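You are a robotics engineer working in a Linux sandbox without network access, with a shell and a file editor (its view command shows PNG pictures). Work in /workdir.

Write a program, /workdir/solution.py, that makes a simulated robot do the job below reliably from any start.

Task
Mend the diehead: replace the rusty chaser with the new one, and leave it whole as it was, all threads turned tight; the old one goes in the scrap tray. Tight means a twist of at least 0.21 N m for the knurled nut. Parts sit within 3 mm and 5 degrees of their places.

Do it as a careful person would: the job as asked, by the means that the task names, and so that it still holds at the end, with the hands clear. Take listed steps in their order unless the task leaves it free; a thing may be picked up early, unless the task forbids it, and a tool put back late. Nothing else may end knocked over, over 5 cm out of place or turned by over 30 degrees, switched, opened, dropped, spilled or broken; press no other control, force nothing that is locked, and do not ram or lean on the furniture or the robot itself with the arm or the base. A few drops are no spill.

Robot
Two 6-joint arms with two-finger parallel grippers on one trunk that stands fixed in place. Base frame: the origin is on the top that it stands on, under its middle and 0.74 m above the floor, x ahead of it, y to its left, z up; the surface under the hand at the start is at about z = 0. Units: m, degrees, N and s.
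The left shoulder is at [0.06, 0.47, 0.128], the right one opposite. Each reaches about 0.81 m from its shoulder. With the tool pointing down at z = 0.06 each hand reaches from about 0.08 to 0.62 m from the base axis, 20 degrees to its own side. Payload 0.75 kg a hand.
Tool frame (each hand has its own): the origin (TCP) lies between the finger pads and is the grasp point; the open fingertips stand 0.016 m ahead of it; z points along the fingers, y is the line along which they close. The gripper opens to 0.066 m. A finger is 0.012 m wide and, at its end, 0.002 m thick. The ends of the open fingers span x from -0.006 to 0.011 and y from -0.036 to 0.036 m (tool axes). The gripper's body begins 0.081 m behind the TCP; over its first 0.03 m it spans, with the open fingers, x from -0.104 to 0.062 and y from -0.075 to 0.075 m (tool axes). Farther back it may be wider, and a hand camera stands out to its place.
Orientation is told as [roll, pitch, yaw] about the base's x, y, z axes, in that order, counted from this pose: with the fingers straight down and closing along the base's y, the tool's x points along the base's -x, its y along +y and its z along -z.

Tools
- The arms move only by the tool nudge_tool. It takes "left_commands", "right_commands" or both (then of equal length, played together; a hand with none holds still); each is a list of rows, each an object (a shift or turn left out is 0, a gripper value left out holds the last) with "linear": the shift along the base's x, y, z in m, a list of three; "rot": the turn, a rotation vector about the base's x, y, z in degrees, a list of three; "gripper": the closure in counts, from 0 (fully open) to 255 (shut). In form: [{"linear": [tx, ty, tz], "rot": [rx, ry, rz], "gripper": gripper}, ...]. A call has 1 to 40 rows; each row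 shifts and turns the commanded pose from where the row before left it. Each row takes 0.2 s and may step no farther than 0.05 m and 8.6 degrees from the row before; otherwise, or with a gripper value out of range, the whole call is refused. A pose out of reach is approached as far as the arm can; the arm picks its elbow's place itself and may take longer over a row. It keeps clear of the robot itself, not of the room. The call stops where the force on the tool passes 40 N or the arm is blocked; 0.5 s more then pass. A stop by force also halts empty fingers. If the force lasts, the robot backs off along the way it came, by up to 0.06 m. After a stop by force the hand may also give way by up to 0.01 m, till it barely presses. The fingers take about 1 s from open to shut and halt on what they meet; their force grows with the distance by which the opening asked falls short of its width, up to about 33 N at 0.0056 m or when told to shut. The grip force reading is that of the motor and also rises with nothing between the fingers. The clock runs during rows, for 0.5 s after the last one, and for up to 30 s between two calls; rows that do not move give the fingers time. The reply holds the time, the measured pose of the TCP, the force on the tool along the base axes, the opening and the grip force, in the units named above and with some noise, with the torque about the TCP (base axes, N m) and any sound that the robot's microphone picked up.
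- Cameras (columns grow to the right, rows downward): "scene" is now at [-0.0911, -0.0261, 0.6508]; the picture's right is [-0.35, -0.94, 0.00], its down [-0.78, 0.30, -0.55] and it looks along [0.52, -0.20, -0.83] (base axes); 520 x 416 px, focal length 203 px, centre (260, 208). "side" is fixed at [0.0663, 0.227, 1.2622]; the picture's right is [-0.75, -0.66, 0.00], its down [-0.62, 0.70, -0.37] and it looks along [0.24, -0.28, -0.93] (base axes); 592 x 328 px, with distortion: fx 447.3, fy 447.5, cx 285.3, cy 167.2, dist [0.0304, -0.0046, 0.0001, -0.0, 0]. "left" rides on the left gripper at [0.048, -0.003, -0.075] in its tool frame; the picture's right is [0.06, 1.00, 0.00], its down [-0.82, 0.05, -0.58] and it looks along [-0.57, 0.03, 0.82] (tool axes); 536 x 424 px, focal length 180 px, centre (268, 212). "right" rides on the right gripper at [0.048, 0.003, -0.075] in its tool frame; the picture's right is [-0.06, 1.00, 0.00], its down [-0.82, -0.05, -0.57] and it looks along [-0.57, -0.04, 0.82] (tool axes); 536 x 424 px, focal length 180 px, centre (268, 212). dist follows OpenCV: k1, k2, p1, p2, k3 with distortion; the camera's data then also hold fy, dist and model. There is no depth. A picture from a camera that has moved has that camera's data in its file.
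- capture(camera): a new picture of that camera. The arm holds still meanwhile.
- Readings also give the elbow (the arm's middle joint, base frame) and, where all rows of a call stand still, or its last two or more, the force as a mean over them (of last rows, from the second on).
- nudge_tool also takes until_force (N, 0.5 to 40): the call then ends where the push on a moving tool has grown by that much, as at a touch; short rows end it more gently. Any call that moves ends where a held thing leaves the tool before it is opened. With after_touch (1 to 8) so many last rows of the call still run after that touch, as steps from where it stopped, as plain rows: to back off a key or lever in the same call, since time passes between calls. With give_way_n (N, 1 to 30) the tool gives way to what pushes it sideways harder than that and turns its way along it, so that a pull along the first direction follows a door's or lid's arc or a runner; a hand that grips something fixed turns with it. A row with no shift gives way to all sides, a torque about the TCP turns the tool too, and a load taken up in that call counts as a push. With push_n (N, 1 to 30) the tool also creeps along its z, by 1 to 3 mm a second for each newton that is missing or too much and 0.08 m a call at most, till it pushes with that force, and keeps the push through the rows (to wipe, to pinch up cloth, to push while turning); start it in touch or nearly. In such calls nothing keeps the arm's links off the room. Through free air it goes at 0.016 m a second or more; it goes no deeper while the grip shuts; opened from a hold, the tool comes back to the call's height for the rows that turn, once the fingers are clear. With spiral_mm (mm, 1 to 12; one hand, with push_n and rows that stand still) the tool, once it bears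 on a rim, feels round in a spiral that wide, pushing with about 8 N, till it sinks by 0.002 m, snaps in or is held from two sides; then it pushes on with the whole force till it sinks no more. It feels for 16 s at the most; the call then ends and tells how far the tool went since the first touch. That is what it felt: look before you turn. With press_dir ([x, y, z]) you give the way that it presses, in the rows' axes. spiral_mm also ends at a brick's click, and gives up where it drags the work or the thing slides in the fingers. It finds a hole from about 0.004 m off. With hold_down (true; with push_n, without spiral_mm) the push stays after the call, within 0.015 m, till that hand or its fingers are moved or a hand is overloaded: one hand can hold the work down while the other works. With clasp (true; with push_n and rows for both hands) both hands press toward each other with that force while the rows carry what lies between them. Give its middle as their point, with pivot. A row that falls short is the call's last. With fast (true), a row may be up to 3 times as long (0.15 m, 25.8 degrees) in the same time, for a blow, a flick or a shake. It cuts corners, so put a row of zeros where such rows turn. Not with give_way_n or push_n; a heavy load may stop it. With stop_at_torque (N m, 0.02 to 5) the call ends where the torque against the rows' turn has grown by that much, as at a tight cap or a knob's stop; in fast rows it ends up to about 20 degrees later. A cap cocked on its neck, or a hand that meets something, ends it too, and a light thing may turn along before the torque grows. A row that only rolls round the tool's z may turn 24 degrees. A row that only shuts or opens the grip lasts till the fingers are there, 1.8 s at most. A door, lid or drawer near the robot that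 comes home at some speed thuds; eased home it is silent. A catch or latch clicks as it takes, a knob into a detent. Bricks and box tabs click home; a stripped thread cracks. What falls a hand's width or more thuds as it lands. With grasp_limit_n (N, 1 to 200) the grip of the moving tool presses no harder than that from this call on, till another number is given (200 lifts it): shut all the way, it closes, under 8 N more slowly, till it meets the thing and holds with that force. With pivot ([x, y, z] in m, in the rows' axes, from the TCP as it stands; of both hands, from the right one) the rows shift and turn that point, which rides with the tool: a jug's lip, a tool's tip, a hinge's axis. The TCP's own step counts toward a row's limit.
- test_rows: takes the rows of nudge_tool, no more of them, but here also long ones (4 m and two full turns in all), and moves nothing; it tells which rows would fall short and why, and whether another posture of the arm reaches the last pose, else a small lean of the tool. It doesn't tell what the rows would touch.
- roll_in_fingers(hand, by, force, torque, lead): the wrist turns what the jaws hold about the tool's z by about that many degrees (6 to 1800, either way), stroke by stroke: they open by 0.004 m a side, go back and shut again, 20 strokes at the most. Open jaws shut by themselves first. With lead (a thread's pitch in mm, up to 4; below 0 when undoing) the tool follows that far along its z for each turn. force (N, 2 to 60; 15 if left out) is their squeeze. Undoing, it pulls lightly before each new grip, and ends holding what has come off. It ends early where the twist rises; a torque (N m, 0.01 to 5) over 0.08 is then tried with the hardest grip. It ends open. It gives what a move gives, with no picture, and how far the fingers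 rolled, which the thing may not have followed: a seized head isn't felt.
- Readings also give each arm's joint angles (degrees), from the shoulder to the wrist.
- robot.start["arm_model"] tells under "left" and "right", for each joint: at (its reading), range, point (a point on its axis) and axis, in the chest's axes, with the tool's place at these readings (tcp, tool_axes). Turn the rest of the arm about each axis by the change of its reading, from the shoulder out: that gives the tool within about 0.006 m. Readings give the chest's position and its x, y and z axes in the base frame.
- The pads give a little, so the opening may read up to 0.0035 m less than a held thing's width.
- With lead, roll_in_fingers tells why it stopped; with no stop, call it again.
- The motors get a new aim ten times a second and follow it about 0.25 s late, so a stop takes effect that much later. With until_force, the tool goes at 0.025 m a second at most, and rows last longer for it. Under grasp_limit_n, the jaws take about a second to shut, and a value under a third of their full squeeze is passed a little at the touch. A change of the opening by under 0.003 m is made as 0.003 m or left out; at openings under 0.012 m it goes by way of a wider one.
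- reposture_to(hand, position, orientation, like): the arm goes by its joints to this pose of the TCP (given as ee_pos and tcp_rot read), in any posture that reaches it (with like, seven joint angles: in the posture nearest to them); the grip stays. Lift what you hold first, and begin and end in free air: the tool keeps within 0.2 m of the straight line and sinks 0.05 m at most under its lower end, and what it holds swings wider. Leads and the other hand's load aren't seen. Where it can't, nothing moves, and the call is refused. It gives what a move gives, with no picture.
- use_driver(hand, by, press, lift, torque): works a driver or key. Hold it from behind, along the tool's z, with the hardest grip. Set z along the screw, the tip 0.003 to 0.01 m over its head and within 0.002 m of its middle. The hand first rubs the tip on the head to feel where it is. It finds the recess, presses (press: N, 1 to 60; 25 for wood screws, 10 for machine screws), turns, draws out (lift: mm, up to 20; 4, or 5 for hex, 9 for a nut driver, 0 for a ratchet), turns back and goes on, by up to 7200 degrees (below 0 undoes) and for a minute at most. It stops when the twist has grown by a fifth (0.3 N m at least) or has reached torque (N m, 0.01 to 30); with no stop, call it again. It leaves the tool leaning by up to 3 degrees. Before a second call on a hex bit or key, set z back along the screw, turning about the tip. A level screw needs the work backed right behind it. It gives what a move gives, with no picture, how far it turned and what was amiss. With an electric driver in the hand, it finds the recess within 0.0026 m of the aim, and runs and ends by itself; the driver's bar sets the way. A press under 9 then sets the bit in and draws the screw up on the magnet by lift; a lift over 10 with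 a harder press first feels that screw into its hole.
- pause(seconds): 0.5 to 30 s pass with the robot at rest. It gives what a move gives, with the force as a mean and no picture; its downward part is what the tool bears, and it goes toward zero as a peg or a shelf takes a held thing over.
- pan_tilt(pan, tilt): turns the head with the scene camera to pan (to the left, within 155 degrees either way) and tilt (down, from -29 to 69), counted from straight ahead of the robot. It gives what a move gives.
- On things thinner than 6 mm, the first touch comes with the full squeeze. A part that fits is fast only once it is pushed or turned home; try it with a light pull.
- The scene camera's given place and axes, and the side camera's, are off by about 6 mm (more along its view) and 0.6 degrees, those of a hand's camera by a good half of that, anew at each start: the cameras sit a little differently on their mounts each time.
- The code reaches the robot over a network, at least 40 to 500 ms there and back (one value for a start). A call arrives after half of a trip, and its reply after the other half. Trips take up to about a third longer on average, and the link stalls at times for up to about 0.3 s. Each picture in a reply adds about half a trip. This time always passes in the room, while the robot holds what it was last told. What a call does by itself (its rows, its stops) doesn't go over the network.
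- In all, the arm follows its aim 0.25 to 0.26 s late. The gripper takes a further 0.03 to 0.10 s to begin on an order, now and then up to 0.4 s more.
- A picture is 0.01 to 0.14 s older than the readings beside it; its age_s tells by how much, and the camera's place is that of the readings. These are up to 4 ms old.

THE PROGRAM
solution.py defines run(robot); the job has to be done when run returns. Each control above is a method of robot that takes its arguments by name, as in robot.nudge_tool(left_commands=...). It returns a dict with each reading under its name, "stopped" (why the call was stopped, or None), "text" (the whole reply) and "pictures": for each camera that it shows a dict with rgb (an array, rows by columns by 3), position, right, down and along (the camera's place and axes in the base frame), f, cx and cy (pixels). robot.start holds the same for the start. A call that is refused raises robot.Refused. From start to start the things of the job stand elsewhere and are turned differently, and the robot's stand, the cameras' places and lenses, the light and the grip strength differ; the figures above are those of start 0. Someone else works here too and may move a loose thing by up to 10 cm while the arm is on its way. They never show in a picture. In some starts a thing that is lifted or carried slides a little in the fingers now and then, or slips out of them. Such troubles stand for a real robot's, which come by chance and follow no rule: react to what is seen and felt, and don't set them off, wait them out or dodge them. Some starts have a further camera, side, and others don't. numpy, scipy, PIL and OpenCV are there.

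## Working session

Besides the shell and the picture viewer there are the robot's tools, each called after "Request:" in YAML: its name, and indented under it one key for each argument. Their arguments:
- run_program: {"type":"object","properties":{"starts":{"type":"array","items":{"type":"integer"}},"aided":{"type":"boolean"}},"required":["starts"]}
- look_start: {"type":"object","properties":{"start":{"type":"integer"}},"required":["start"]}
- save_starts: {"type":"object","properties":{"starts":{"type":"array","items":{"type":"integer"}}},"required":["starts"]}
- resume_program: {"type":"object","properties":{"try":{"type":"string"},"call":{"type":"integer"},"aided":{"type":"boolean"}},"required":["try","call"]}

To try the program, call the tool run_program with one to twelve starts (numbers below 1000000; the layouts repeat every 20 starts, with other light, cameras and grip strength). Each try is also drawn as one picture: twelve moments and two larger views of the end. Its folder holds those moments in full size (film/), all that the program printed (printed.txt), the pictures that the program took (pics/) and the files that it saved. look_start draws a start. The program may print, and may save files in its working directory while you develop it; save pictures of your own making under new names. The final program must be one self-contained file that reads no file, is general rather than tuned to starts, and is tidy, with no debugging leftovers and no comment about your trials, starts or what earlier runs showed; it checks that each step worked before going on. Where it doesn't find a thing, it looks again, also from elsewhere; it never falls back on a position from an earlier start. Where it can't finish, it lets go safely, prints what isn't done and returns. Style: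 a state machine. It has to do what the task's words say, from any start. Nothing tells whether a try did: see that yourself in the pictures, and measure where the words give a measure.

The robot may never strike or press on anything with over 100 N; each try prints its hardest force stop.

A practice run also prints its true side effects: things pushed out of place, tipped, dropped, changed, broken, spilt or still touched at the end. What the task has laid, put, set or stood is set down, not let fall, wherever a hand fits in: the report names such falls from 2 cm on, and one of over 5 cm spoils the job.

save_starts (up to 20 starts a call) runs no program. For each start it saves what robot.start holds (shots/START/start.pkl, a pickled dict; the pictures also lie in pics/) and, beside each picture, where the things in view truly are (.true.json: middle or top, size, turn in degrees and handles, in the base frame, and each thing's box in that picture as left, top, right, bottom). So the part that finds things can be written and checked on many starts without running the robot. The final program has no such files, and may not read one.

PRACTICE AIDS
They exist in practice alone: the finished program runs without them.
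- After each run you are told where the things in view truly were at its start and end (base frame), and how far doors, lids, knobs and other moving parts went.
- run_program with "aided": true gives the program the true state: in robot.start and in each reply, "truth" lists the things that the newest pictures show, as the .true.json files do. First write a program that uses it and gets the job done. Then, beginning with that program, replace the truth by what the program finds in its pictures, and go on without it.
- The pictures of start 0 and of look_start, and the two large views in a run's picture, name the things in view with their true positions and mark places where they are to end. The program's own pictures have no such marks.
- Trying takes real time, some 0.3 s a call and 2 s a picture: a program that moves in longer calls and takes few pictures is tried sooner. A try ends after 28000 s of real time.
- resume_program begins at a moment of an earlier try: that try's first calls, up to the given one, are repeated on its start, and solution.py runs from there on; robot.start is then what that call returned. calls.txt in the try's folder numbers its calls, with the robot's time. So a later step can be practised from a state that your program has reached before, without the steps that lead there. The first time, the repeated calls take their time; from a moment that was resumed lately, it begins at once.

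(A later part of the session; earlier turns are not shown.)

```bash
cd /workdir && cat src/c_hand.py
```

```text
def fit(picture, poses, state, cov, spreads, fingers, reach):
    """Iterated Kalman update of a hand's calibration and of the parts' poses from one picture's edges.

    poses gives the tool's and the camera's pose for a state. A part may shift, and turn about its
    top, as far as its spread allows, and its outline may look a fraction of a pixel too wide.
    """
    size, parts = len(state), list(spreads)
    prior = np.diag(np.concatenate([np.ones(size)] + [np.r_[spreads[part] + 1e-6, 0.3] ** -2.0 for part in parts]))
    prior[:size, :size] = np.linalg.inv(cov)
    pivots = {part: upright(0, 0, part.shape.height - 0.005) for part in parts}
    first = {part: part.pose @ pivots[part] for part in parts}
    columns = {part: size + 7 * k for k, part in enumerate(parts)}
    x, information = np.zeros(len(prior)), prior
    for reach in [reach] * (2 if reach > 8 else 1) + [r for r in (16, 10, 6, 4, 2.5) if r < reach] + [2, 2]:
        tool, picture.pose = poses(state + x[:size])
        bumped = [poses(state + x[:size] + 1e-5 * e) for e in np.eye(size)]
        by_tool = np.array([gap(t, tool) for t, _ in bumped]).T / 1e-5
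        by_camera = np.array([gap(c, picture.pose) for _, c in bumped]).T / 1e-5
        picture.covered = fingers.shape.shadow(picture, tool)
        placed = {part: tool @ part.pose if part.hand else part.pose for part in parts}
        blocks = []
        for part, place in [*placed.items(), (fingers, tool)]:
            points, slope, offsets = match(picture, part, place, None if part is fingers else placed, reach)
            jac = np.zeros((len(points), len(x)))
            jac[:, :size] = -np.c_[slope, np.cross(points - picture.pose[:3, 3], slope)] @ by_camera
            if part.hand or part is fingers:
                jac[:, :size] += np.c_[slope, np.cross(points - tool[:3, 3], slope)] @ by_tool
            if part is not fingers:
                axes, arms = tool[:3, :3] if part.hand else np.eye(3), points - (place @ pivots[part])[:3, 3]
                own = np.c_[slope @ axes, np.cross(arms, slope) @ axes, np.ones(len(points))]
                jac[:, columns[part]:columns[part] + 7] = own
                offsets = offsets - x[columns[part] + 6]
            blocks.append((jac, offsets, np.full(len(offsets), 2.0 if part is fingers else 0.8)))
        jac, offsets, noise = (np.concatenate(b) for b in zip(*blocks))
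        step = np.zeros(len(x))
        for scale in (1.0, 0.6, 0.35, 0.25, 0.2):
            cut = max(0.4, reach * scale)
            weight = 1 / (1 + ((offsets - jac @ step) / cut) ** 2) / (noise * max(1.0, cut)) ** 2
            information = jac.T @ (weight[:, None] * jac) + prior
            step = np.linalg.solve(information, jac.T @ (weight * offsets) - prior @ x)
        x += step
        for part, column in columns.items():
            part.pose = nudged(first[part], x[column:column + 6] * (spreads[part] > 0)) @ inverse(pivots[part])
    picture.pose = poses(state + x[:size])[1]
    return state + x[:size], np.linalg.inv(information)[:size, :size]


def match(picture, part, place, occluders, reach):
    """The outline points whose edge is found, how their pixels move with them, and how far off the edge is."""
    eye = picture.pose[:3, 3]
    points, tangents, outward = part.shape.edges(apply(inverse(place), eye))
    points, tangents, outward = apply(place, points), tangents @ place[:3, :3].T, outward @ place[:3, :3].T
    pixels = picture.project(points)
    normals = (picture.project(points + 1e-4 * tangents) - pixels)[:, ::-1] * (1, -1)
    normals *= np.sign(((picture.project(points + 1e-4 * outward) - pixels) * normals).sum(1))[:, None]
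    normals /= np.linalg.norm(normals, axis=1)[:, None] + 1e-12
    shown = picture.within(pixels) if occluders is None else picture.shows(pixels)
    for other, where in (occluders or {}).items():
        shown &= ~other.shape.hides(apply(inverse(where), eye), apply(inverse(where), points + 3e-4 * outward))
    offsets, found = np.zeros(len(points)), shown.copy()
    if shown.any():
        offsets[shown], found[shown] = picture.find_edges(pixels[shown], normals[shown], part.shape.kind, reach)
    part.shown, part.matched = int(shown.sum()), int((found & (np.abs(offsets) < 1.0)).sum())
    slope = np.stack([((picture.project(points + 1e-6 * e) - pixels) * normals).sum(1) / 1e-6
                      for e in np.eye(3)], axis=1)
    return points[found], slope[found], offsets[found]


# ---------------------------------------------------------------- one calibrated hand

class Trouble(Exception):
    """A step didn't work."""


class Link:
    """The robot's controls, its newest readings and the die head's pose in the base frame."""

    def __init__(self, robot):
        self.robot, self.reading, self.origin = robot, robot.start, np.eye(4)

    def call(self, name, **arguments):
        try:
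            self.reading = getattr(self.robot, name)(**arguments)
        except self.robot.Refused as refusal:
            raise Trouble(f"a call was refused: {refusal}") from refusal
        return self.reading

    def capture(self, camera):
        return Picture(self.robot.capture(camera=camera)["pictures"][camera])


class Hand:
    """An arm with its camera, calibrated into the die head's frame from what it sees.

    The filter's state holds the die head's place (3), joint offsets (6), the arm's sag (3),
    the camera's mounting error (6) and a small remainder (6) that fades as the arm moves.
    """

    SPREAD = np.r_[0.012, 0.012, 0.05, 0.02, 0.015, 0.015, 0.04, 0.03, 0.02, 0.03, 0.04, 0.05,
                   [0.004] * 3, [0.006] * 3, [0.0006] * 3, [0.003] * 3]
    DEAD_BAND = np.radians([0.11, 0.7, 0.38, 0.2, 0.18, 0.12])
    WAIST, SHOULDER, ELBOW, FOREARM, WRIST, ROLL = np.eye(6)

    def __init__(self, link, side):
        self.link, self.side = link, side
        self.chain = Chain(link.robot.start, side)
        self.sign = np.sign(self.chain.points[0, 1])
        self.mounts = []
        self.aim = self.last_look = self.q
        self.forget()

    def forget(self):
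        self.state, self.cov = np.zeros(len(self.SPREAD)), np.diag(self.SPREAD ** 2)

    # ---- readings

    def read(self, name):
        return self.link.reading[f"{self.side}_{name}"]

    @property
    def read_pose(self):
        rot = Rotation.from_euler("xyz", self.read("tcp_rot"), degrees=True).as_matrix()
        return frame(rot @ FINGERS_DOWN, self.read("ee_pos"))

    @property
    def q(self):
        return self.chain.refine(self.read_pose, np.radians(self.read("joint angles"))[Chain.JOINTS])

    @property
    def pose(self):
        return self.tool_at(self.q)

    @property
    def roll(self):
        return self.q[5] * self.chain.roll_sense

    @property
    def shoulder(self):
        return apply(inverse(self.link.origin), self.chain.points[0])

    @property
    def twist(self):
        """The torque against a clockwise roll of the tool."""
        return -float(np.dot(self.read("moment"), self.read_pose[:3, 2]))

    def grips(self, width):
        return -0.0045 < self.read("width") - width < 0.0025 and self.read("gripper_force") > 5

    # ---- calibrated kinematics

    def placement(self, state):
        return upright(state[0], state[1], 0, state[2]) @ inverse(self.link.origin)

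    def bend(self, q, state):
        m, jac = self.chain.forward(q)
        lever = -(jac[2] + np.cross(jac[3:].T, -0.1 * m[:3, 2])[:, 2])
        return state[3:9] + lever * np.r_[0, state[9:11], 0, state[11], 0]

    def tool_at(self, q, state=None):
        state = self.state if state is None else state
        return nudged(self.placement(state) @ self.chain.forward(q + self.bend(q, state))[0], state[18:])

    def joints_for(self, goal, near=None):
        """The joint readings at which the tool truly is at goal, or None."""
        bent = self.chain.solve(inverse(self.placement(self.state)) @ nudged(goal, -self.state[18:]), near)
        if bent is None:
            return None
        q = bent - self.bend(bent - self.bend(bent, self.state), self.state)
        return np.r_[q[:5], wrap(q[5])] if near is None else q

    def strain(self, goal):
        """How awkward a tool pose is for the arm: 0 if easy, infinite if it can't be held."""
        q = self.joints_for(goal)
        if q is None or q[2] < 0.36 or q[4] < 0.35 or np.min((self.chain.limits - q[:, None]) * (-1, 1)) < 0.15:
            return np.inf
        body = self.link.origin @ goal @ frame(None, (-0.02, 0, -0.1))
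        pole = body[:3, :3].T @ -np.r_[body[:2, 3], 0]
        if abs(pole[0]) < 0.115 and abs(pole[1]) < 0.105:
            return np.inf
        return float(ramp(-q[2], -1.1, -0.3) + 0.3 * ramp(abs(q[5]), 2.3, 3.0) + 0.5 * ramp(abs(q[3]), 0.3, 1.3))

    def within_reach(self, goal):
        """The tool pose, drawn in towards an easy place and rolled as far as needed to be held."""
        easy = self.shoulder + 0.35 * self.link.origin[:3, :3].T @ (0.8, -0.6 * self.sign, 0)
        for share in np.linspace(0, 1, 26):
            drawn = nudged(goal, np.r_[share * (easy - goal[:3, 3])[:2], 0, 0, 0, 0])
            for roll in (0.0, 0.5):
                if self.strain(drawn @ upright(0, 0, 0, roll)) < np.inf:
                    return drawn @ upright(0, 0, 0, roll)
        raise Trouble(f"the {self.side} hand can't get near {np.round(goal[:3, 3], 3)}")

    def rolled(self, goal, roll):
        """The tool pose, turned about its z till the wrist stands at that roll."""
        return goal @ upright(0, 0, 0, roll - self.reachable(goal)[5] * self.chain.roll_sense)

    def reachable(self, goal):
        q = self.joints_for(goal)
        if q is None:
            raise Trouble(f"the {self.side} hand can't reach {np.round(goal[:3, 3], 3)}")
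        return q

    # ---- seeing

    def capture(self):
        """A picture, posed by the present calibration."""
        picture = self.link.capture(self.side)
        self.mounts.append(inverse(self.read_pose) @ picture.read_pose)
        picture.mount = frame(Rotation.from_matrix([m[:3, :3] for m in self.mounts]).mean().as_matrix(),
                              np.median([m[:3, 3] for m in self.mounts], axis=0))
        picture.q = self.chain.refine(picture.read_pose @ inverse(picture.mount), self.q)
        keep = np.ones(len(self.state))
        keep[18:] = 0.9 * np.exp(-norm(picture.q - self.last_look) / 0.5)
        self.last_look = picture.q
        self.state = self.state * keep
        self.cov = self.cov * np.outer(keep, keep) + np.diag((1 - keep ** 2) * self.SPREAD ** 2)
        tool, picture.pose = self.poses(picture, self.state)
        picture.covered = Fingers(self.read("width")).shadow(picture, tool)
        return picture

    def poses(self, picture, state):
        tool = self.tool_at(picture.q, state)
        return tool, tool @ nudged(picture.mount, state[12:18])

    def align(self, picture, point, seen_at):
        """Correct the calibration roughly, given where a known point seems to be."""
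        def pixel(state):
            picture.pose = self.poses(picture, state)[1]
            return picture.project(point)

        target, first = picture.project(seen_at), pixel(self.state)
        slope = np.array([pixel(self.state + 1e-5 * e) - first for e in np.eye(len(self.state))]).T / 1e-5
        gain = self.cov @ slope.T @ np.linalg.inv(slope @ self.cov @ slope.T + 25 * np.eye(2))
        self.state, self.cov = self.state + gain @ (target - first), self.cov - gain @ slope @ self.cov

    def study(self, picture, spreads, reach):
        """Fit the calibration and the parts' poses, each within its spread, to the picture's edges."""
        fingers = Part("fingers", Fingers(self.read("width")))
        self.state, self.cov = fit(picture, lambda state: self.poses(picture, state), self.state, self.cov,
                                   spreads, fingers, reach)

    # ---- moving

    def send(self, rows, **options):
        return self.link.call("nudge_tool", **{f"{self.side}_commands": rows}, **options)

    def command(self, aim):
        """The commanded pose under which the arm's weight lets the joints sag to the angles aim."""
        reach = norm(self.chain.forward(aim)[0][:2, 3] - self.chain.points[0, :2])
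        roll = aim[5] * self.chain.roll_sense
        sag = [0, -2.3 * reach, -0.75, (0.1 - 0.25 * np.cos(roll)) * self.chain.roll_sense, 0.43 + 0.35 * np.sin(roll), 0]
        return self.chain.forward(aim + np.radians(sag))[0]

    def drive(self, joints, rest=1, opening=None, touching=False, slacken=False, **options):
        """Go through joint angles, leading each joint by its friction's dead band; tell if it was stopped.

        In free air the friction's state is taken anew from where the joints come to rest, and a
        stop is a trouble. In touch with something the command stays ahead of them, and presses.
        """
        start = q = self.q
        lag = np.where(slacken, 0.0, self.aim - q)
        commanded, rows = self.command(self.aim), []
        for goal in joints:
            moves = np.abs(goal - q) > 3e-4
            lag = np.where(moves, np.sign(goal - q) * self.DEAD_BAND, lag)
            q = np.where(moves, goal, q)
            target = self.command(q + lag)
            step = gap(target, commanded)
            for left in range(int(max(norm(step[:3]) / 0.048, norm(step[3:]) / 0.146)) + 1, 0, -1):
                step = gap(target, commanded) / left
                shift, rot = np.round(step[:3], 4), np.round(np.degrees(step[3:]), 1)
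                rows.append({"linear": shift.tolist(), "rot": rot.tolist()})
                commanded = nudged(commanded, np.r_[shift, np.radians(rot)])
        rows += [{"linear": [0.0, 0.0, 0.0]}] * rest
        if opening is not None:
            rows = [{**row, "gripper": counts(opening)} for row in rows]
        stopped = None
        for first in range(0, len(rows), 40):
            stopped = stopped or self.send(rows[first:first + 40], **options)["stopped"]
        now = self.q
        self.aim = now if stopped else q + lag
        if not stopped and not touching:
            slid = (np.abs(now - start) > 0.002) & (np.abs(q - start) > 3e-4)
            self.aim = now + np.clip(np.where(slid, lag, self.aim - now), -self.DEAD_BAND, self.DEAD_BAND)
        if stopped and not touching:
            raise Trouble(f"the {self.side} hand was stopped: {stopped}")
        return bool(stopped)

    def line(self, here, q, goal, step):
        """Joint angles along a straight line of the tool, with the wrist rolling the way that its range allows."""
        joints, end = [q], self.reachable(goal)
        roll = np.clip(end[5], *(self.chain.limits[5] * 0.985)) - q[5]
        way = gap(goal @ upright(0, 0, 0, (q[5] - end[5]) * self.chain.roll_sense), here)
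        count = int(max(norm(way[:3]) / step, norm(way[3:]) / 0.14, abs(roll) / 0.135)) + 1
        for k in range(1, count + 1):
            q = self.joints_for(nudged(here, way * k / count), joints[-1])
            joints.append(joints[-1] + (end - joints[-1]) * (1 - self.ROLL) / (count - k + 1) if q is None else q)
        return [q + self.ROLL * roll * k / count for k, q in enumerate(joints)][1:]

    def move(self, *goals, step=0.03, **options):
        """Go straight from one tool pose to the next."""
        joints = [self.q]
        for here, goal in zip((self.pose, *goals), goals):
            joints += self.line(here, joints[-1], goal, step)
        return self.drive(joints[1:], **options)

    def spin(self, angle, **options):
        """Roll the wrist alone; a positive angle is clockwise as the tool sees it."""
        start, count = np.where(self.ROLL, self.aim, self.q), int(abs(angle) / 0.14) + 1
        return self.drive([start + self.ROLL * self.chain.roll_sense * angle * k / count
                           for k in range(1, count + 1)], touching=True, **options)

    def slopes(self, q, tip):
        """How each joint shifts the point tip of the tool."""
        here = apply(self.tool_at(q), tip)
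        return np.array([apply(self.tool_at(q + 1e-4 * e), tip) - here for e in np.eye(6)]).T / 1e-4

    def sideways(self, q, tip, shift):
        """The turn of waist and wrist that shifts the point tip that far in x and y."""
        pair = np.array([self.WAIST, self.WRIST])
        return np.linalg.solve(self.slopes(q, tip)[:2] @ pair.T, shift) @ pair

    def downward(self, q, tip, depth):
        """The turn of the shoulder that sinks the point tip that far."""
        return -self.SHOULDER * depth / self.slopes(q, tip)[2, 1]

    def dip(self, tip, depth):
        """Sink (or rise) by the shoulder alone, so that the other joints stay where they were set."""
        q, count = self.q, int(abs(depth) / 0.002) + 1
        way = self.downward(q, tip, depth)
        self.drive([q + way * k / count for k in range(1, count + 1)], rest=2, touching=True, slacken=True)

    def wiggle(self, tip, radius):
        """Circle sideways about the present place, keeping up the push."""
        q = self.q
        share = np.linspace(0, 1, 31)[1:, None]
        size = radius * np.minimum(1.0, np.minimum(2.5 * share, 8 * (1 - share)))
        circles = size * np.c_[np.cos(6 * np.pi * share), np.sin(6 * np.pi * share)]
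        self.drive(q + circles @ [self.sideways(q, tip, e) for e in np.eye(2)], touching=True)

    def settle(self, goal, tip=(0.0, 0.0, 0.0), tolerance=0.0008, height=0.0018, lean=0.015):
        """Small corrections till the point tip of the tool rests at its place at goal, or nearly."""
        for tries in range(24):
            slack = 1 + max(0, tries - 10) / 10
            error = apply(goal, tip) - apply(self.pose, tip)
            if abs(error[2]) > slack * height or norm(gap(goal, self.pose)[3:]) > slack * lean or norm(error[:2]) > 0.004:
                self.move(goal)
            elif norm(error[:2]) > slack * tolerance:
                q = self.q
                step = self.sideways(q, tip, error[:2])
                step *= np.abs(step) * np.linalg.norm(self.slopes(q, tip), axis=0) > 0.6 * tolerance
                self.drive([q + 0.7 * step], slacken=step == 0)
            else:
                return
        if norm(apply(goal, tip) - apply(self.pose, tip)) > 0.005:
            raise Trouble(f"the {self.side} hand doesn't get to its place")

    def jaws(self, opening):
        """Take the strain off the joints, so that they stay put, and work the fingers."""
        self.drive([self.q], rest=0, touching=True, slacken=True)
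        self.send([{"gripper": counts(opening)}])


def counts(opening):
    return int(np.clip(round(255 * (1 - opening / 0.066)), 0, 255))
```

```bash
cd /workdir && head -c 29000 src/d_bench.py
```

```text
# ---------------------------------------------------------------- looks and moves on the bench

class Bench:
    """What is known of the parts, and the looks and moves that the job is made of."""

    def __init__(self, robot):
        self.link = Link(robot)
        self.hands = [Hand(self.link, side) for side in ("left", "right")]
        self.body = Part("die head", BODY, seat=np.eye(4))
        self.cover = Part("cover", COVER, COVER_GRIPS, upright(0, 0, 0.06), 0.014)
        self.guide = Part("pipe guide", GUIDE, GUIDE_GRIPS, upright(0, 0, 0.063), 0.018)
        self.nuts = [Part(f"{side} nut", NUT, NUT_GRIPS, upright(0, y, 0.066), 0.008)
                     for side, y in (("left", 0.045), ("right", -0.045))]
        self.rusty = Part("rusty chaser", RUSTY_CHASER, CHASER_GRIPS, entry=0.016)
        self.new = Part("new chaser", CHASER, CHASER_GRIPS, entry=0.016)
        self.tray = Part("scrap tray", TRAY)
        self.studs = Part("studs and bolts", STUDS, seat=np.eye(4))
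        self.chasers = [Part("chaser", CHASER, seat=slot) for slot in SLOTS]
        self.landmarks = [self.body, self.cover, self.guide, *self.nuts]
        self.movable = [self.cover, self.guide, *self.nuts, self.rusty, self.new]
        self.first_view = None

    def load(self, hand):
        return next((part for part in self.movable if part.hand is hand), None)

    def known(self):
        """The parts that are known to rest somewhere."""
        return [part for part in [self.body, self.studs, *self.chasers, self.tray, *self.movable]
                if part.pose is not None and not part.lost and not part.hand]

    # ---- looking

    def look(self, hand, spreads=(), picture=None, reach=8):
        """Calibrate on the seated parts and measure those with a spread, also a round one that slid in the fingers."""
        picture, held = picture or hand.capture(), self.load(hand)
        spreads = {**{part: FIXED for part in self.landmarks if part.seated}, **dict(spreads)}
        if held and not hand.grips(held.grip.width):
            raise Trouble(f"the {held.name} has left the fingers")
        if held and held.shape.cylinders and not held.lost:
            before = held.pose
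            hand.study(picture, {**spreads, held: IN_HAND}, reach)
            slide = gap(held.pose, before)
            if not held.recognised or (norm(slide[:3]) < 0.0015 and norm(slide[3:]) < 0.03):
                held.pose = before
        else:
            hand.study(picture, spreads, reach)
        return picture

    def sight(self, hand, part, radius=0.0):
        """Whether the hand's camera finds a part where it is thought to be, or within radius of there."""
        picture, kept = hand.capture(), (hand.state, hand.cov, part.pose)
        spread, poses = ON_STUD if part.shape is NUT else FIXED, []
        if not part.seated:
            spread = ON_BENCH
            poses = picture.search(part.shape, part.pose[:2, 3], radius, part.pose[2, 3]) if radius else []
        for pose in [part.turned_like(pose) for pose in poses] + [part.pose]:
            part.pose = pose
            self.look(hand, {part: spread}, picture)
            if part.recognised:
                return True
            hand.state, hand.cov, part.pose = kept
        return False

    def expect(self, hand, part, radius=0.0):
        if not self.sight(hand, part, radius):
            part.lost, part.seated = True, False
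            raise Trouble(f"the {part.name} isn't where it was")

    def sits(self, hand, part):
        """Whether a look shows a part in its seat; if it is near that, its pose is the one seen."""
        part.pose = part.seat
        self.look(hand, {part: ON_STUD if part.shape is NUT else IN_SEAT})
        part.seated = part.recognised and part.near_seat
        part.lost = not part.seated
        error = gap(part.pose, part.seat)
        return part.seated and norm(error[:3]) < 0.002 and norm(error[3:]) < 0.05

    def check_seat(self, part):
        """Go and see whether a part is in its seat."""
        hand = self.nearest_hands(part.seat[:3, 3])[0]
        self.overlook(hand, part.seat[:3, 3], 0.15)
        return self.sits(hand, part)

    def overlook(self, hand, point, height, swing=0.0, back=0.03):
        """Bring the hand's camera to a view of a point, turned by swing from the arm's own heading."""
        facing = upright(point[0], point[1], 0, heading(point[:2] - hand.shoulder[:2]) + swing)
        self.travel(hand, hand.within_reach(facing @ pointing_down(-back, 0, height)), WIDE_OPEN)

    def views(self, point, height, back):
        """Pictures of a point from all sides."""
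        hand, pictures = self.nearest_hands(point)[0], []
        for swing in SWINGS:
            self.overlook(hand, point, height, swing, back)
            pictures.append(self.look(hand))
        return pictures

    def overview(self):
        """A picture from the head."""
        picture = self.link.capture("scene")
        picture.pose = inverse(self.link.origin) @ picture.pose
        return picture

    def nearest_hands(self, point):
        return sorted(self.hands, key=lambda hand: norm(point[:2] - hand.shoulder[:2]))

    # ---- finding what is lost

    def confirm(self, part):
        """Whether close views from two sides show a loose, upright part in the same place."""
        hand, places = self.nearest_hands(part.middle)[0], []
        for swing in (1.2, -1.2, 0.0):
            self.overlook(hand, part.middle, 0.15, swing)
            if self.sight(hand, part, 0.03):
                if any(norm(part.pose[:2, 3] - place) < 0.003 for place in places):
                    return True
                places.append(part.pose[:2, 3])
        return False

    def examine(self, part, possible):
        """Whether close views show a part, upright or fallen, about where it is thought to be."""
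        point = part.middle
        pictures = self.views(point, point[2] + 0.125, 0.055)
        for pose in Survey(part.shape, pictures, self.known()).find(point, 0.025, possible):
            part.pose = pose
            if not part.shape.period:
                part.pose = pose @ upright(0, 0, 0, heading(pose[2]))
            elif part.shape.boxes and pose[2, 2] < 0:
                part.pose = pose @ frame(turn((np.pi, 0, 0)), (0, 0, part.shape.height))
            if part.near_seat:
                part.pose, part.seated = upright(*part.seat[:2, 3], part.pose[2, 3], yaw_of(part.seat)), True
            elif part.stands:
                part.pose = upright(*part.middle[:2], 0, yaw_of(part.pose))
                return self.confirm(part)
            return True
        return False

    def seek(self, part):
        """Find a part: back in its seat if it was over that, else anywhere, looking from more and more places.

        A part that may have fallen isn't sought where things of its material stood when the job began.
        """
        may_lie = part.pose is not None and part in self.movable
        last = np.eye(4) if part.pose is None else part.pose
        centre = (last @ part.shape.middle)[:3, 3]
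        if part.seat is not None and norm(centre[:2] - part.seat[:2, 3]) < 0.015:
            self.check_seat(part)
            if part.seated and part.matched > 0.7 * part.shown:
                return
        part.lost, part.seated, part.oriented, part.pose = True, False, False, last
        ruled_out = [other.middle for other in self.known() if other.shape.kind == part.shape.kind and not other.seated]

        def near(points, point, radius):
            return np.linalg.norm((points - point)[..., :2], axis=-1) < radius

        def possible(points):
            before = np.mean([self.first_view.material(part.shape.kind, points * (1, 1, 0) + offset)
                              for radius in (0.006, 0.015) for offset in ring(radius, 0.012, 8)[0]], axis=0)
            fresh = (before < 0.12) | near(points, centre, 0.03) | (not may_lie)
            return fresh & ~np.any([near(points, point, 0.02) for point in ruled_out], axis=0)

        for least, point in product((0.7, 0.45), [centre, *centre + ring(0.12, 0.0, 4)[0][::-1]]):
            pictures = self.views(point, 0.19, 0.03)
            poses = Survey(part.shape, pictures, self.known()).find(point, 0.2, possible) if may_lie else []
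            poses += [pose for picture in pictures for pose in picture.search(part.shape, point, 0.28, least=least)
                      if picture.sets_off(part.shape, pose)]
            for part.pose in poses:
                middle = part.middle
                if possible(middle[None, None]).all():
                    if self.examine(part, possible) if may_lie else self.confirm(part):
                        return
                    ruled_out.append(middle)
            part.pose = last if may_lie else None
        raise Trouble(f"the {part.name} can't be found")

    def locate(self, part):
        """Find a lost part and stand it up if it has fallen."""
        for _ in range(6):
            part.grip = part.grips[0]
            self.seek(part)
            if part.seated or part.stands:
                part.lost = False
                return
            self.stand_up(part)
        raise Trouble(f"the {part.name} can't be stood up")

    # ---- planning

    def easiest(self, part, places, leans=(0.0,)):
        """The strain, hand and tool pose (in the part's frame) that hold it most easily at all these places."""
        best = (np.inf, None, None)
        for hand, yaw, lean in product(self.hands, part.grip.yaws, leans):
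            tool = part.grip.tool(yaw, lean)
            strain = 3 * abs(lean)
            for place, lift in product(places, (0.04, 0.0)):
                strain += hand.strain(raised(place, lift) @ tool) if strain < best[0] else 0
            if strain < best[0] and all(self.clears(place @ tool, part.grip, part) for place in places):
                best = (strain, hand, tool)
        return best

    def clears(self, tool, grip, part):
        """Whether the open gripper at a tool pose keeps off the bench and off the known parts but one."""
        points = apply(tool, np.vstack([Fingers(grip.opening).bulk(), GRIPPER_BODY]))
        others = [other for other in self.known() if other is not part]
        return min(points[:, 2].min(), apart_from(others, points).min()) > 0.0005

    def clutter(self, picture):
        """A measure of how much of the gripper's body hangs low where the picture shows neither mat nor a known part."""
        known = cv2.dilate(picture.relief(self.known())[0], np.ones((5, 5), np.uint8)) > 0
        unknown = np.float32((likeness("mat", picture.rgb) < 0.3) & ~known)

        def crowding(tool):
            points = apply(tool, GRIPPER_BODY)
            return float(sample(unknown, picture.project(points[None]))[0] @ ramp(-points[:, 2], -0.14, -0.04) ** 3)
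        return crowding

    def free_spots(self, part, hands, picture):
        """Points on the mat that have room for a part and that these hands reach, best first."""
        cell = 0.004
        x, y = np.meshgrid(np.arange(-0.06, 0.5, cell), np.arange(-0.42, 0.42, cell))
        grid = apply(inverse(self.link.origin), np.dstack([x, y, 0 * x]))
        free = np.minimum(picture.material("mat", grid), picture.material("mat", grid + 0.02 * UP))
        room = cell * cv2.distanceTransform(np.uint8(cv2.blur(free, (3, 3)) > 0.5), cv2.DIST_L2, 5)

        def distance(point):
            return np.linalg.norm(grid[..., :2] - point[:2], axis=2)

        for other in self.known():
            room = np.minimum(room, distance(other.middle) - other.shape.radius) if other in self.movable else room
        needed = max(part.shape.radius + 0.012, part.grips[0].opening / 2 + 0.018)
        cost = distance(np.zeros(2)) + 0.15 * ramp(-room, -needed - 0.025, -needed) + 0.3 * ramp(-abs(y), -0.16, -0.06)
        cost[(room < needed) | (np.hypot(x, y) < 0.16)] = np.inf
        for hand in hands:
            span = distance(hand.shoulder)
            cost += np.where((span > 0.2) & (span < 0.56), 0.6 * ramp(span, 0.42, 0.56), np.inf)
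        spots = []
        while len(spots) < 20 and cost.min() < np.inf:
            spots.append(grid[np.unravel_index(cost.argmin(), cost.shape)][:2])
            cost[distance(spots[-1]) < 0.025] = np.inf
        return spots

    def spot(self, part, hands):
        """A place on the mat where the held part can be set down, and that these hands reach."""
        rot = part.place[:3, :3] if part.lost else turn(UP * yaw_of(part.place))
        for point in self.free_spots(part, hands, self.overview()):
            places = [part.shape.resting(turn(UP * yaw) @ rot, *point)
                      for yaw in np.radians([0, 45, -45, 90, -90, 135, -135, 180])]
            strains = [part.hand.strain(place @ inverse(part.pose)) + 0.01 * k for k, place in enumerate(places)]
            if min(strains) < np.inf:
                return places[np.argmin(strains)]
        raise Trouble(f"there is no free place for the {part.name}")

    def rescues(self, part, crowding):
        """The grips on a fallen part, each with a rotation in which it can then be laid down; most upright first."""
        ways, rests = [], {sign * rest for rest in (*part.shape.rests, np.pi / 2) for sign in (1, -1)}
        for rank, grip in enumerate(part.grips[1:]):
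            for yaw, lean, ahead in product(grip.yaws, np.radians(range(-180, 180, 6)), (0.006, 0.01, 0.014)):
                tool = grip.tool(yaw, lean, ahead)
                goal = part.pose @ tool
                slant, askew = np.pi - tilt_of(goal), abs(goal[2, 1])
                if slant < 0.95 and askew < 0.3 and self.clears(goal, grip, part):
                    cost = 0.2 * rank + slant + 3 * askew + 60 * ahead + 0.5 * crowding(goal)
                    ways += [(cost + 3 * abs(rest) + abs(wrap(lean + rest)) ** 2, grip, tool,
                              turn((0, rest, 0)) @ turn(-yaw * UP))
                             for rest in rests if abs(wrap(lean + rest)) < 1.0]
        return [way[1:] for way in sorted(ways, key=lambda way: way[0])]

    def plan_rescue(self, part):
        """The hand, grip and tool pose to take a fallen part with, and the place to lay it down at."""
        for hand in self.hands:
            self.retire(hand)
        picture = self.overview()
        spots = {hand: self.free_spots(part, [hand], picture)[:10] for hand in self.hands}
        crowding = self.clutter(picture)
        for grip, tool, rot in self.rescues(part, crowding):
            strains = {hand: sum(hand.strain(raised(part.pose, lift) @ tool) for lift in (0, 0.05)) for hand in spots}
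            for hand in sorted((hand for hand in spots if strains[hand] < np.inf), key=strains.get):
                for point in spots[hand]:
                    places = [part.shape.resting(turn(UP * yaw) @ rot, *point) for yaw in np.radians(ALL_ROUND)]
                    places = [(hand.strain(place @ tool), place) for place in places
                              if crowding(place @ tool) < 0.7 and self.clears(place @ tool, grip, part)]
                    strain, place = min(places, key=lambda way: way[0], default=(np.inf, None))
                    if strain < np.inf:
                        return hand, grip, tool, place
        raise Trouble(f"the fallen {part.name} is out of reach")

    # ---- moving

    def cross(self, hand, goal, opening=None):
        """Go to a tool pose over the top of what stands on the bench; a load is kept as low as its way allows."""
        held, way, level = self.load(hand), gap(goal, hand.pose), 0.14
        if held:
            path = held.middle[:2] + np.linspace(0, 1, 50)[:, None] * way[:2]
            top = max([STUD_TOP] + [part.middle[2] + part.shape.height / 2 for part in self.known()
                                    if np.linalg.norm(path - part.middle[:2], axis=1).min() < part.shape.radius + 0.06])
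            level = top + 0.012 + np.linalg.norm(apply(held.pose, [(0, 0, 0), (0, 0, held.shape.height)]), axis=1).max()
        if min(tilt_of(goal), tilt_of(hand.pose)) < np.pi - 0.3:
            level = max(level, 0.16)
        if norm(way[:2]) > 0.015 or norm(way[3:]) > 0.3:
            if hand.pose[2, 3] < level - 0.005:
                hand.move(hand.within_reach(raised(hand.pose, level - hand.pose[2, 3])))
            if goal[2, 3] < level - 0.005:
                hand.move(hand.within_reach(raised(goal, level - goal[2, 3])), opening=opening)
        hand.move(goal, step=0.02, opening=opening)

    def retire(self, hand):
        rest = inverse(self.link.origin) @ pointing_down(0.24, 0.36 * hand.sign, 0.24)
        if norm(hand.pose[:3, 3] - rest[:3, 3]) > 0.05:
            self.cross(hand, hand.rolled(rest, 0.0))

    def travel(self, hand, goal, opening=None):
        """Cross to a tool pose, with the other arm out of the way."""
        self.retire(next(other for other in self.hands if other is not hand))
        self.cross(hand, goal, opening)

    def come_down(self, hand, goal):
        hand.settle(raised(goal, 0.025), tolerance=0.002, height=0.004, lean=0.03)
        hand.move(goal, step=0.006)

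    def reach_for(self, part, hand, tool):
        """Bring the open fingers round a part."""
        self.travel(hand, raised(part.pose @ tool, 0.035), part.grip.opening)
        self.expect(hand, part, 0.025)
        self.come_down(hand, part.pose @ tool)

    def shut_on(self, part, hand, tool):
        """Close the fingers on a part, and once more if the arm strays meanwhile."""
        for last in (False, False, True):
            if not part.lost:
                self.expect(hand, part)
            hand.settle(part.pose @ tool, tolerance=0.001)
            hand.jaws(0.0)
            if not hand.grips(part.grip.width):
                part.lost, part.seated = True, False
                raise Trouble(f"the fingers didn't close on the {part.name}")
            if last or norm(gap(hand.pose, part.pose @ tool)[:3]) < 0.003:
                return
            hand.jaws(part.grip.opening)

    def hold(self, part, hand, tool):
        """Note that the hand has the part; the pads have centred it between them."""
        error = gap(inverse(hand.pose) @ part.pose, inverse(tool))
        part.pose, part.hand, part.seated = nudged(inverse(tool), error * (1, 0, 1, 0, 1, 0)), hand, False

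    def lift(self, part, height):
        """Raise the held part straight up by that much, though the arm sags under it."""
        hand, goal = part.hand, raised(part.hand.pose, height)
        for _ in range(3):
            if hand.pose[2, 3] < goal[2, 3] - 0.005:
                hand.move(goal, step=0.004)
        self.look(hand)

    def pick_up(self, part, hand, tool):
        self.shut_on(part, hand, tool)
        self.hold(part, hand, tool)
        self.lift(part, part.entry + 0.012)

    def take(self, part, hand, tool):
        self.reach_for(part, hand, tool)
        self.pick_up(part, hand, tool)

    def let_go(self, part, pose):
        """Open the fingers on a part that now rests at pose, and rise clear of it."""
        hand = part.hand
        hand.jaws(part.grip.opening)
        part.pose, part.hand = pose, None
        hand.move(raised(hand.pose, 0.03), step=0.006)

    def set_down(self, part, place):
        hand = part.hand
        self.travel(hand, raised(place, 0.04) @ inverse(part.pose))
        self.look(hand)
        hand.move(raised(place, 0.008) @ inverse(part.pose), step=0.008)
        hand.settle(raised(place, 0.008) @ inverse(part.pose), tolerance=0.004, height=0.003, lean=0.03)
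        hand.move(raised(place, -0.004) @ inverse(part.pose), step=0.002, rest=2, touching=True)
        self.let_go(part, nudged(place, gap(part.place, place) * (1, 1, 0, 0, 0, 1)))
        if not part.lost:
            self.expect(hand, part, 0.025)

    def park(self, part):
        self.set_down(part, self.spot(part, [part.hand]))

    def stand_up(self, part):
        """Take a fallen part and lay it down on the mat, as near to upright as one move allows."""
        hand, part.grip, tool, place = self.plan_rescue(part)
        self.travel(hand, raised(part.pose @ tool, 0.04), part.grip.opening)
        self.look(hand)
        self.come_down(hand, part.pose @ tool)
        self.pick_up(part, hand, tool)
        self.set_down(part, place)

    def relay(self, part, onward):
        """Move a part to a free place from which the hand onward can take it."""
        _, hand, tool = self.easiest(part, [part.pose], LEANS)
        if hand is None:
            raise Trouble(f"the {part.name} is out of reach")
        self.take(part, hand, tool)
        self.set_down(part, self.spot(part, {hand, onward}))

    def fetch(self, part, goals):
        """Take a part so that it can be brought to one of the goals, by way of the mat if need be; tell which."""
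        for _ in range(3):
            ways = [self.easiest(part, [part.pose, goal]) for goal in goals]
            best = int(np.argmin([way[0] + 0.1 * k for k, way in enumerate(ways)]))
            if ways[best][1]:
                self.take(part, *ways[best][1:])
                return goals[best]
            onward = min((self.easiest(part, [goal]) for goal in goals), key=lambda way: way[0])[1]
            if onward is None:
                break
            self.relay(part, onward)
        raise Trouble(f"the {part.name} can't be brought to its place")

    # ---- fitting parts

    def present(self, part, entry, press):
        """Line the held part's foot up with the pose entry and press it down there."""
        hand = part.hand
        self.travel(hand, raised(entry, 0.014) @ inverse(part.pose))
        for _ in range(2):
            self.look(hand)
            q = hand.reachable(entry @ inverse(part.pose))
            above = hand.tool_at(q + hand.downward(q, part.pose[:3, 3], -0.004))
            hand.move(above, step=0.004)
        hand.settle(above, part.pose[:3, 3], lean=0.012)
        hand.dip(part.pose[:3, 3], part.place[2, 3] - entry[2, 3] + press)

    def insert(self, part, lead=0.0):
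        """Put the held part into its seat, entering lead short of it along its x, and let it go."""
        hand, entry = part.hand, raised(part.seat @ upright(-lead, 0), part.entry)

        def entered():
            return part.place[2, 3] < entry[2, 3] - 0.0025

        for _ in range(2):
            self.present(part, entry, 0.008)
            for radius in (0.0015, 0.003):
                if not entered():
                    hand.wiggle(part.pose[:3, 3], radius)
            if entered():
                break
        else:
            raise Trouble(f"the {part.name} doesn't go into its seat")
        for push in (2 * lead, 3 * lead, 4 * lead):
            against = part.seat @ upright(push, 0) @ inverse(part.pose)
            hand.move(raised(against, part.entry - 0.007), raised(against, -0.005), step=0.002, rest=2, touching=True)
            if part.place[2, 3] < part.seat[2, 3] + 0.0022:
                break
        else:
            raise Trouble(f"the {part.name} doesn't go all the way down")
        self.let_go(part, part.seat)
        if not self.sits(hand, part):
            raise Trouble(f"the {part.name} doesn't sit right")

    def nut_tool(self, nut, hand, roll):
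        """The tool's pose in a seated nut's frame at which the wrist stands at roll."""
        return inverse(nut.pose) @ hand.rolled(nut.pose @ nut.grip.tool(0.0), roll)

    def comes_off(self, nut):
        """Pull lightly at the held nut; tell whether it rises off its stud, else press it back."""
        hand, foot = nut.hand, nut.pose[:3, 3]
        for pull in (0.007, 0.009, 0.011):
            hand.dip(foot, -pull)
            if nut.place[2, 3] > STUD_TOP + 0.002:
                return True
            if hand.read("contact_force")[2] < -12:
                break
        hand.dip(foot, 0.002)
        return False

    def leave_on_stud(self, nut):
        height = min(nut.place[2, 3], STUD_TOP)
        nut.hand.jaws(nut.grip.opening)
        nut.pose, nut.hand, nut.seated = upright(*nut.seat[:2, 3], height), None, True

    def unscrew(self, nut):
        """Turn a nut off its stud, stroke by stroke, and lift it."""
        hand = self.easiest(nut, [nut.pose])[1]
        if hand is None:
            raise Trouble(f"the {nut.name} is out of reach")
        tool = self.nut_tool(nut, hand, STROKE / 2)
        self.reach_for(nut, hand, tool)
        for _ in range(14):
            self.shut_on(nut, hand, tool)
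            nearly_off = nut.pose[2, 3] > STUD_TOP - 0.002
            self.hold(nut, hand, tool)
            hand.spin(-STROKE)
            if (nearly_off or nut.place[2, 3] > STUD_TOP) and self.comes_off(nut):
                self.lift(nut, 0.012)
                return
            self.leave_on_stud(nut)
            hand.spin(STROKE / 2 - hand.roll)
        raise Trouble(f"the {nut.name} doesn't come off")

    def start_thread(self, nut):
        """Set the held nut on its stud and turn it till a light pull doesn't lift it."""
        hand = nut.hand
        for _ in range(3):
            tool = hand.rolled(raised(nut.seat, nut.entry) @ inverse(nut.pose), -STROKE / 2)
            self.present(nut, upright(*nut.seat[:2, 3], STUD_TOP, yaw_of(tool @ nut.pose)), 0.004)
            hand.spin(STROKE, stop_at_torque=0.15)
            if not self.comes_off(nut):
                self.leave_on_stud(nut)
                return hand
        raise Trouble(f"the {nut.name} doesn't catch its thread")

    def screw_down(self, nut, hand):
        """Turn a started nut down, stroke by stroke, and tighten it."""
        for _ in range(14):
            hand.spin(-STROKE / 2 - hand.roll)
            self.shut_on(nut, hand, self.nut_tool(nut, hand, -STROKE / 2))
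            snug = hand.spin(STROKE, rest=3, stop_at_torque=0.15)
            for _ in range(60):
                if snug and hand.twist < TIGHT and hand.roll < STROKE / 2:
                    hand.spin(0.06, rest=3)
            tight = snug and hand.twist >= TIGHT
            hand.jaws(nut.grip.opening)
            if tight:
                hand.move(raised(hand.pose, 0.03), step=0.006)
                return
        raise Trouble(f"the {nut.name} doesn't get tight")
```

```bash
cd /workdir && tail -c +29001 src/d_bench.py; cat src/e_job.py
```

```text
# ---------------------------------------------------------------- the job

class Job(Bench):
    """The state machine. Each state does one step, unless that is done already, and names the next."""

    def find_die_head(self):
        for hand in self.hands:
            self.retire(hand)
        for pan in (0, 20, -20):
            self.link.call("pan_tilt", pan=pan, tilt=60)
            picture = self.link.capture("scene")
            for cover in picture.search(COVER, (0.3, 0.0), 0.3, self.cover.seat[2, 3], 0.003):
                origins = [upright(*cover[:2, 3], 0, yaw) for yaw in np.radians(np.arange(-90, 90))]
                scores = [picture.fitness(BODY, origin, 0.005)
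                          + sum(picture.fitness(NUT, origin @ nut.seat, 0.005) for nut in self.nuts) / 4
                          for origin in origins]
                if max(scores) > 0.5:
                    self.link.origin = origins[np.argmax(scores)]
                    self.first_view = self.overview()
                    self.first_view.covered = self.first_view.silhouette(DIE_HEAD_HULL) > 0
                    return "calibrate"
        raise Trouble("the die head can't be seen")

    def calibrate(self):
        for hand in self.hands:
            hand.forget()
            self.overlook(hand, np.zeros(3), 0.2)
            picture = hand.capture()
            for cover in picture.search(COVER, (0, 0), 0.07, self.cover.seat[2, 3])[:1]:
                hand.align(picture, self.cover.seat[:3, 3], cover[:3, 3])
            self.look(hand, picture=picture, reach=16)
            for height, swing in ((0.17, 1.6), (0.15, -1.6), (0.17, 0.0)):
                self.overlook(hand, np.zeros(3), height, swing)
                self.look(hand, reach=12)
            if not (self.cover.recognised and self.body.recognised):
                raise Trouble(f"the {hand.side} camera doesn't recognise the die head")
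        self.new.lost = self.tray.lost = True
        return "remove_guide"

    def take_off(self, part):
        if part.seated:
            self.fetch(part, [part.pose])
            self.park(part)

    def remove_guide(self):
        self.take_off(self.guide)
        return "remove_nuts"

    def remove_nuts(self):
        for nut in self.nuts:
            if nut.seated:
                self.unscrew(nut)
                self.park(nut)
        return "remove_cover"

    def remove_cover(self):
        self.take_off(self.cover)
        return "find_rusty_chaser"

    def find_rusty_chaser(self):
        for hand, swing in product(self.nearest_hands(np.zeros(3)), SWINGS):
            self.overlook(hand, np.zeros(3), 0.14, swing)
            picture = self.look(hand)
            rust = [picture.material("rust", apply(slot, RUSTY_CHASER.borders(0.003)[:1])).mean() for slot in SLOTS]
            if max(rust) > sorted(rust)[-2] + 0.3:
                self.rusty.pose = self.rusty.seat = self.new.seat = self.chasers.pop(np.argmax(rust)).seat
                self.rusty.seated = True
                return "scrap_rusty_chaser"
        raise Trouble("no chaser looks rusty")

    def scrap_rusty_chaser(self):
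        if not self.rusty.done:
            tray = self.tray.pose
            goal = self.fetch(self.rusty, [tray @ upright(x, y, TRAY_FLOOR, yaw) for x, y in TRAY_PLACES
                                           for yaw in (0, np.pi / 2)])
            hand = self.rusty.hand
            self.travel(hand, hand.within_reach(raised(goal, 0.08) @ inverse(self.rusty.pose)))
            self.expect(hand, self.tray, 0.03)
            self.set_down(self.rusty, self.tray.pose @ inverse(tray) @ goal)
            self.rusty.done = True
        return "find_teeth"

    def greyness(self, end):
        """How grey (1) rather than green (0) the new chaser's -x end looks if it stands at the pose end.

        The plain end mirrors the mat, the teeth mirror the room. An end that is out of sight gives 0.5.
        """
        views = [(hand, end @ upright(0, 0, 0, swing) @ pointing_down(-0.045, 0, 0.105))
                 for swing in (0.0, 0.5, -0.5) for hand in self.nearest_hands(end[:3, 3])]
        for hand, view in views:
            if hand.strain(view) < np.inf:
                self.travel(hand, view, WIDE_OPEN)
                before = self.new.pose
                self.expect(hand, self.new, 0.02)
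                y, z = np.meshgrid(np.linspace(-0.004, 0.004, 9), np.linspace(0.01, 0.026, 12))
                face = apply(self.new.pose @ inverse(before) @ end, np.dstack([np.full_like(y, -0.018), y, z]))
                picture = hand.capture()
                red, green, _ = sample(picture.rgb, picture.project(face)).mean(axis=(0, 1))
                return float(ramp(red / (green + 1), 0.68, 0.92))
        return 0.5

    def find_teeth(self):
        for _ in range(3):
            if self.new.oriented or self.new.seated:
                return "fit_new_chaser"
            grey = [self.greyness(self.new.pose @ upright(0, 0, 0, yaw)) for yaw in (0, np.pi)]
            if max(grey) - min(grey) > 0.3:
                self.new.pose = self.new.pose @ upright(0, 0, 0, np.pi * np.argmax(grey))
                self.new.oriented = True
            else:
                self.relay(self.new, self.nearest_hands(self.new.seat[:3, 3])[0])
        raise Trouble("the new chaser's teeth can't be made out")

    def refit(self, part, lead=0.0):
        """Put a part into its seat, unless a look shows it there."""
        if not (part.seated and self.check_seat(part)):
            if part.lost:
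                raise Trouble(f"the {part.name} isn't in its seat")
            self.take_off(part)
            self.fetch(part, [part.seat])
            self.insert(part, lead)
        part.done = True

    def fit_new_chaser(self):
        if not self.new.done:
            if not self.new.oriented:
                self.take_off(self.new)
                return "find_teeth"
            self.refit(self.new, lead=0.0015)
        return "fit_cover"

    def fit_cover(self):
        if not self.cover.done:
            self.refit(self.cover)
        return "fit_nuts"

    def fit_nuts(self):
        for nut in self.nuts:
            if nut.done:
                continue
            if nut.seated:
                self.unscrew(nut)
            else:
                self.fetch(nut, [nut.seat @ upright(0, 0, 0, yaw) for yaw in (0, np.pi)])
            hand = self.start_thread(nut)
            self.screw_down(nut, hand)
            if not self.sits(hand, nut):
                raise Trouble(f"the {nut.name} is tight before it is down")
            nut.done = True
        return "fit_guide"

    def fit_guide(self):
        self.refit(self.guide)
        return "inspect"

    def inspect(self):
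        """Look once more at all that is in sight, and go back for what isn't right."""
        for part in [self.guide, *self.nuts]:
            part.done = self.check_seat(part) or self.check_seat(part)
        hand = self.nearest_hands(self.tray.middle)[0]
        self.overlook(hand, self.tray.middle, 0.15)
        self.expect(hand, self.tray, 0.03)
        if not (self.sight(hand, self.rusty, 0.03) or self.confirm(self.rusty)):
            self.rusty.lost, self.rusty.done = True, False
        return "withdraw" if all(part.done for part in self.movable) else "scrap_rusty_chaser"

    def withdraw(self):
        for hand in self.hands:
            self.retire(hand)
        return "finished"

    def free_hands(self):
        """Set down what a hand still holds after a trouble, or note that it is lost."""
        for hand in self.hands:
            held = self.load(hand)
            if held and not hand.grips(held.grip.width):
                held.pose, held.hand, held.lost = held.place, None, True
            elif held in self.nuts and held.near_seat:
                self.leave_on_stud(held)
            elif held:
                hand.move(raised(hand.pose, 0.025), step=0.005)
                self.park(held)
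            elif hand.read("gripper_force") > 5:
                hand.jaws(hand.read("width") + 0.014)

    def give_up(self):
        """Lower what is still held till it touches, let go, withdraw, and tell what isn't done."""
        for hand in self.hands:
            with suppress(Trouble):
                held = self.load(hand)
                if held:
                    hand.move(raised(hand.pose, -held.place[2, 3]), step=0.004, touching=True, until_force=15)
                hand.jaws(WIDE_OPEN)
                self.retire(hand)
        for part in self.movable:
            if not part.done:
                goal = "in the scrap tray" if part is self.rusty else "fitted to the mended die head"
                print(f"Not done: the {part.name} isn't {goal}.")

    def work(self, state):
        """Run the states; before each, free the hands and find what is lost."""
        attempts = Counter()
        while state != "finished":
            attempts[state] += 1
            if attempts[state] > 10:
                self.give_up()
                return
            try:
                self.free_hands()
                for part in [self.tray, *self.movable]:
                    if part.lost:
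                        self.locate(part)
                state = getattr(self, state)()
            except (Trouble, np.linalg.LinAlgError) as trouble:
                print(f"{state}: {trouble}")
        print("Done: the new chaser is in, the die head is whole and the rusty chaser is in the scrap tray.")


def run(robot):
    Job(robot).work("find_die_head")
```

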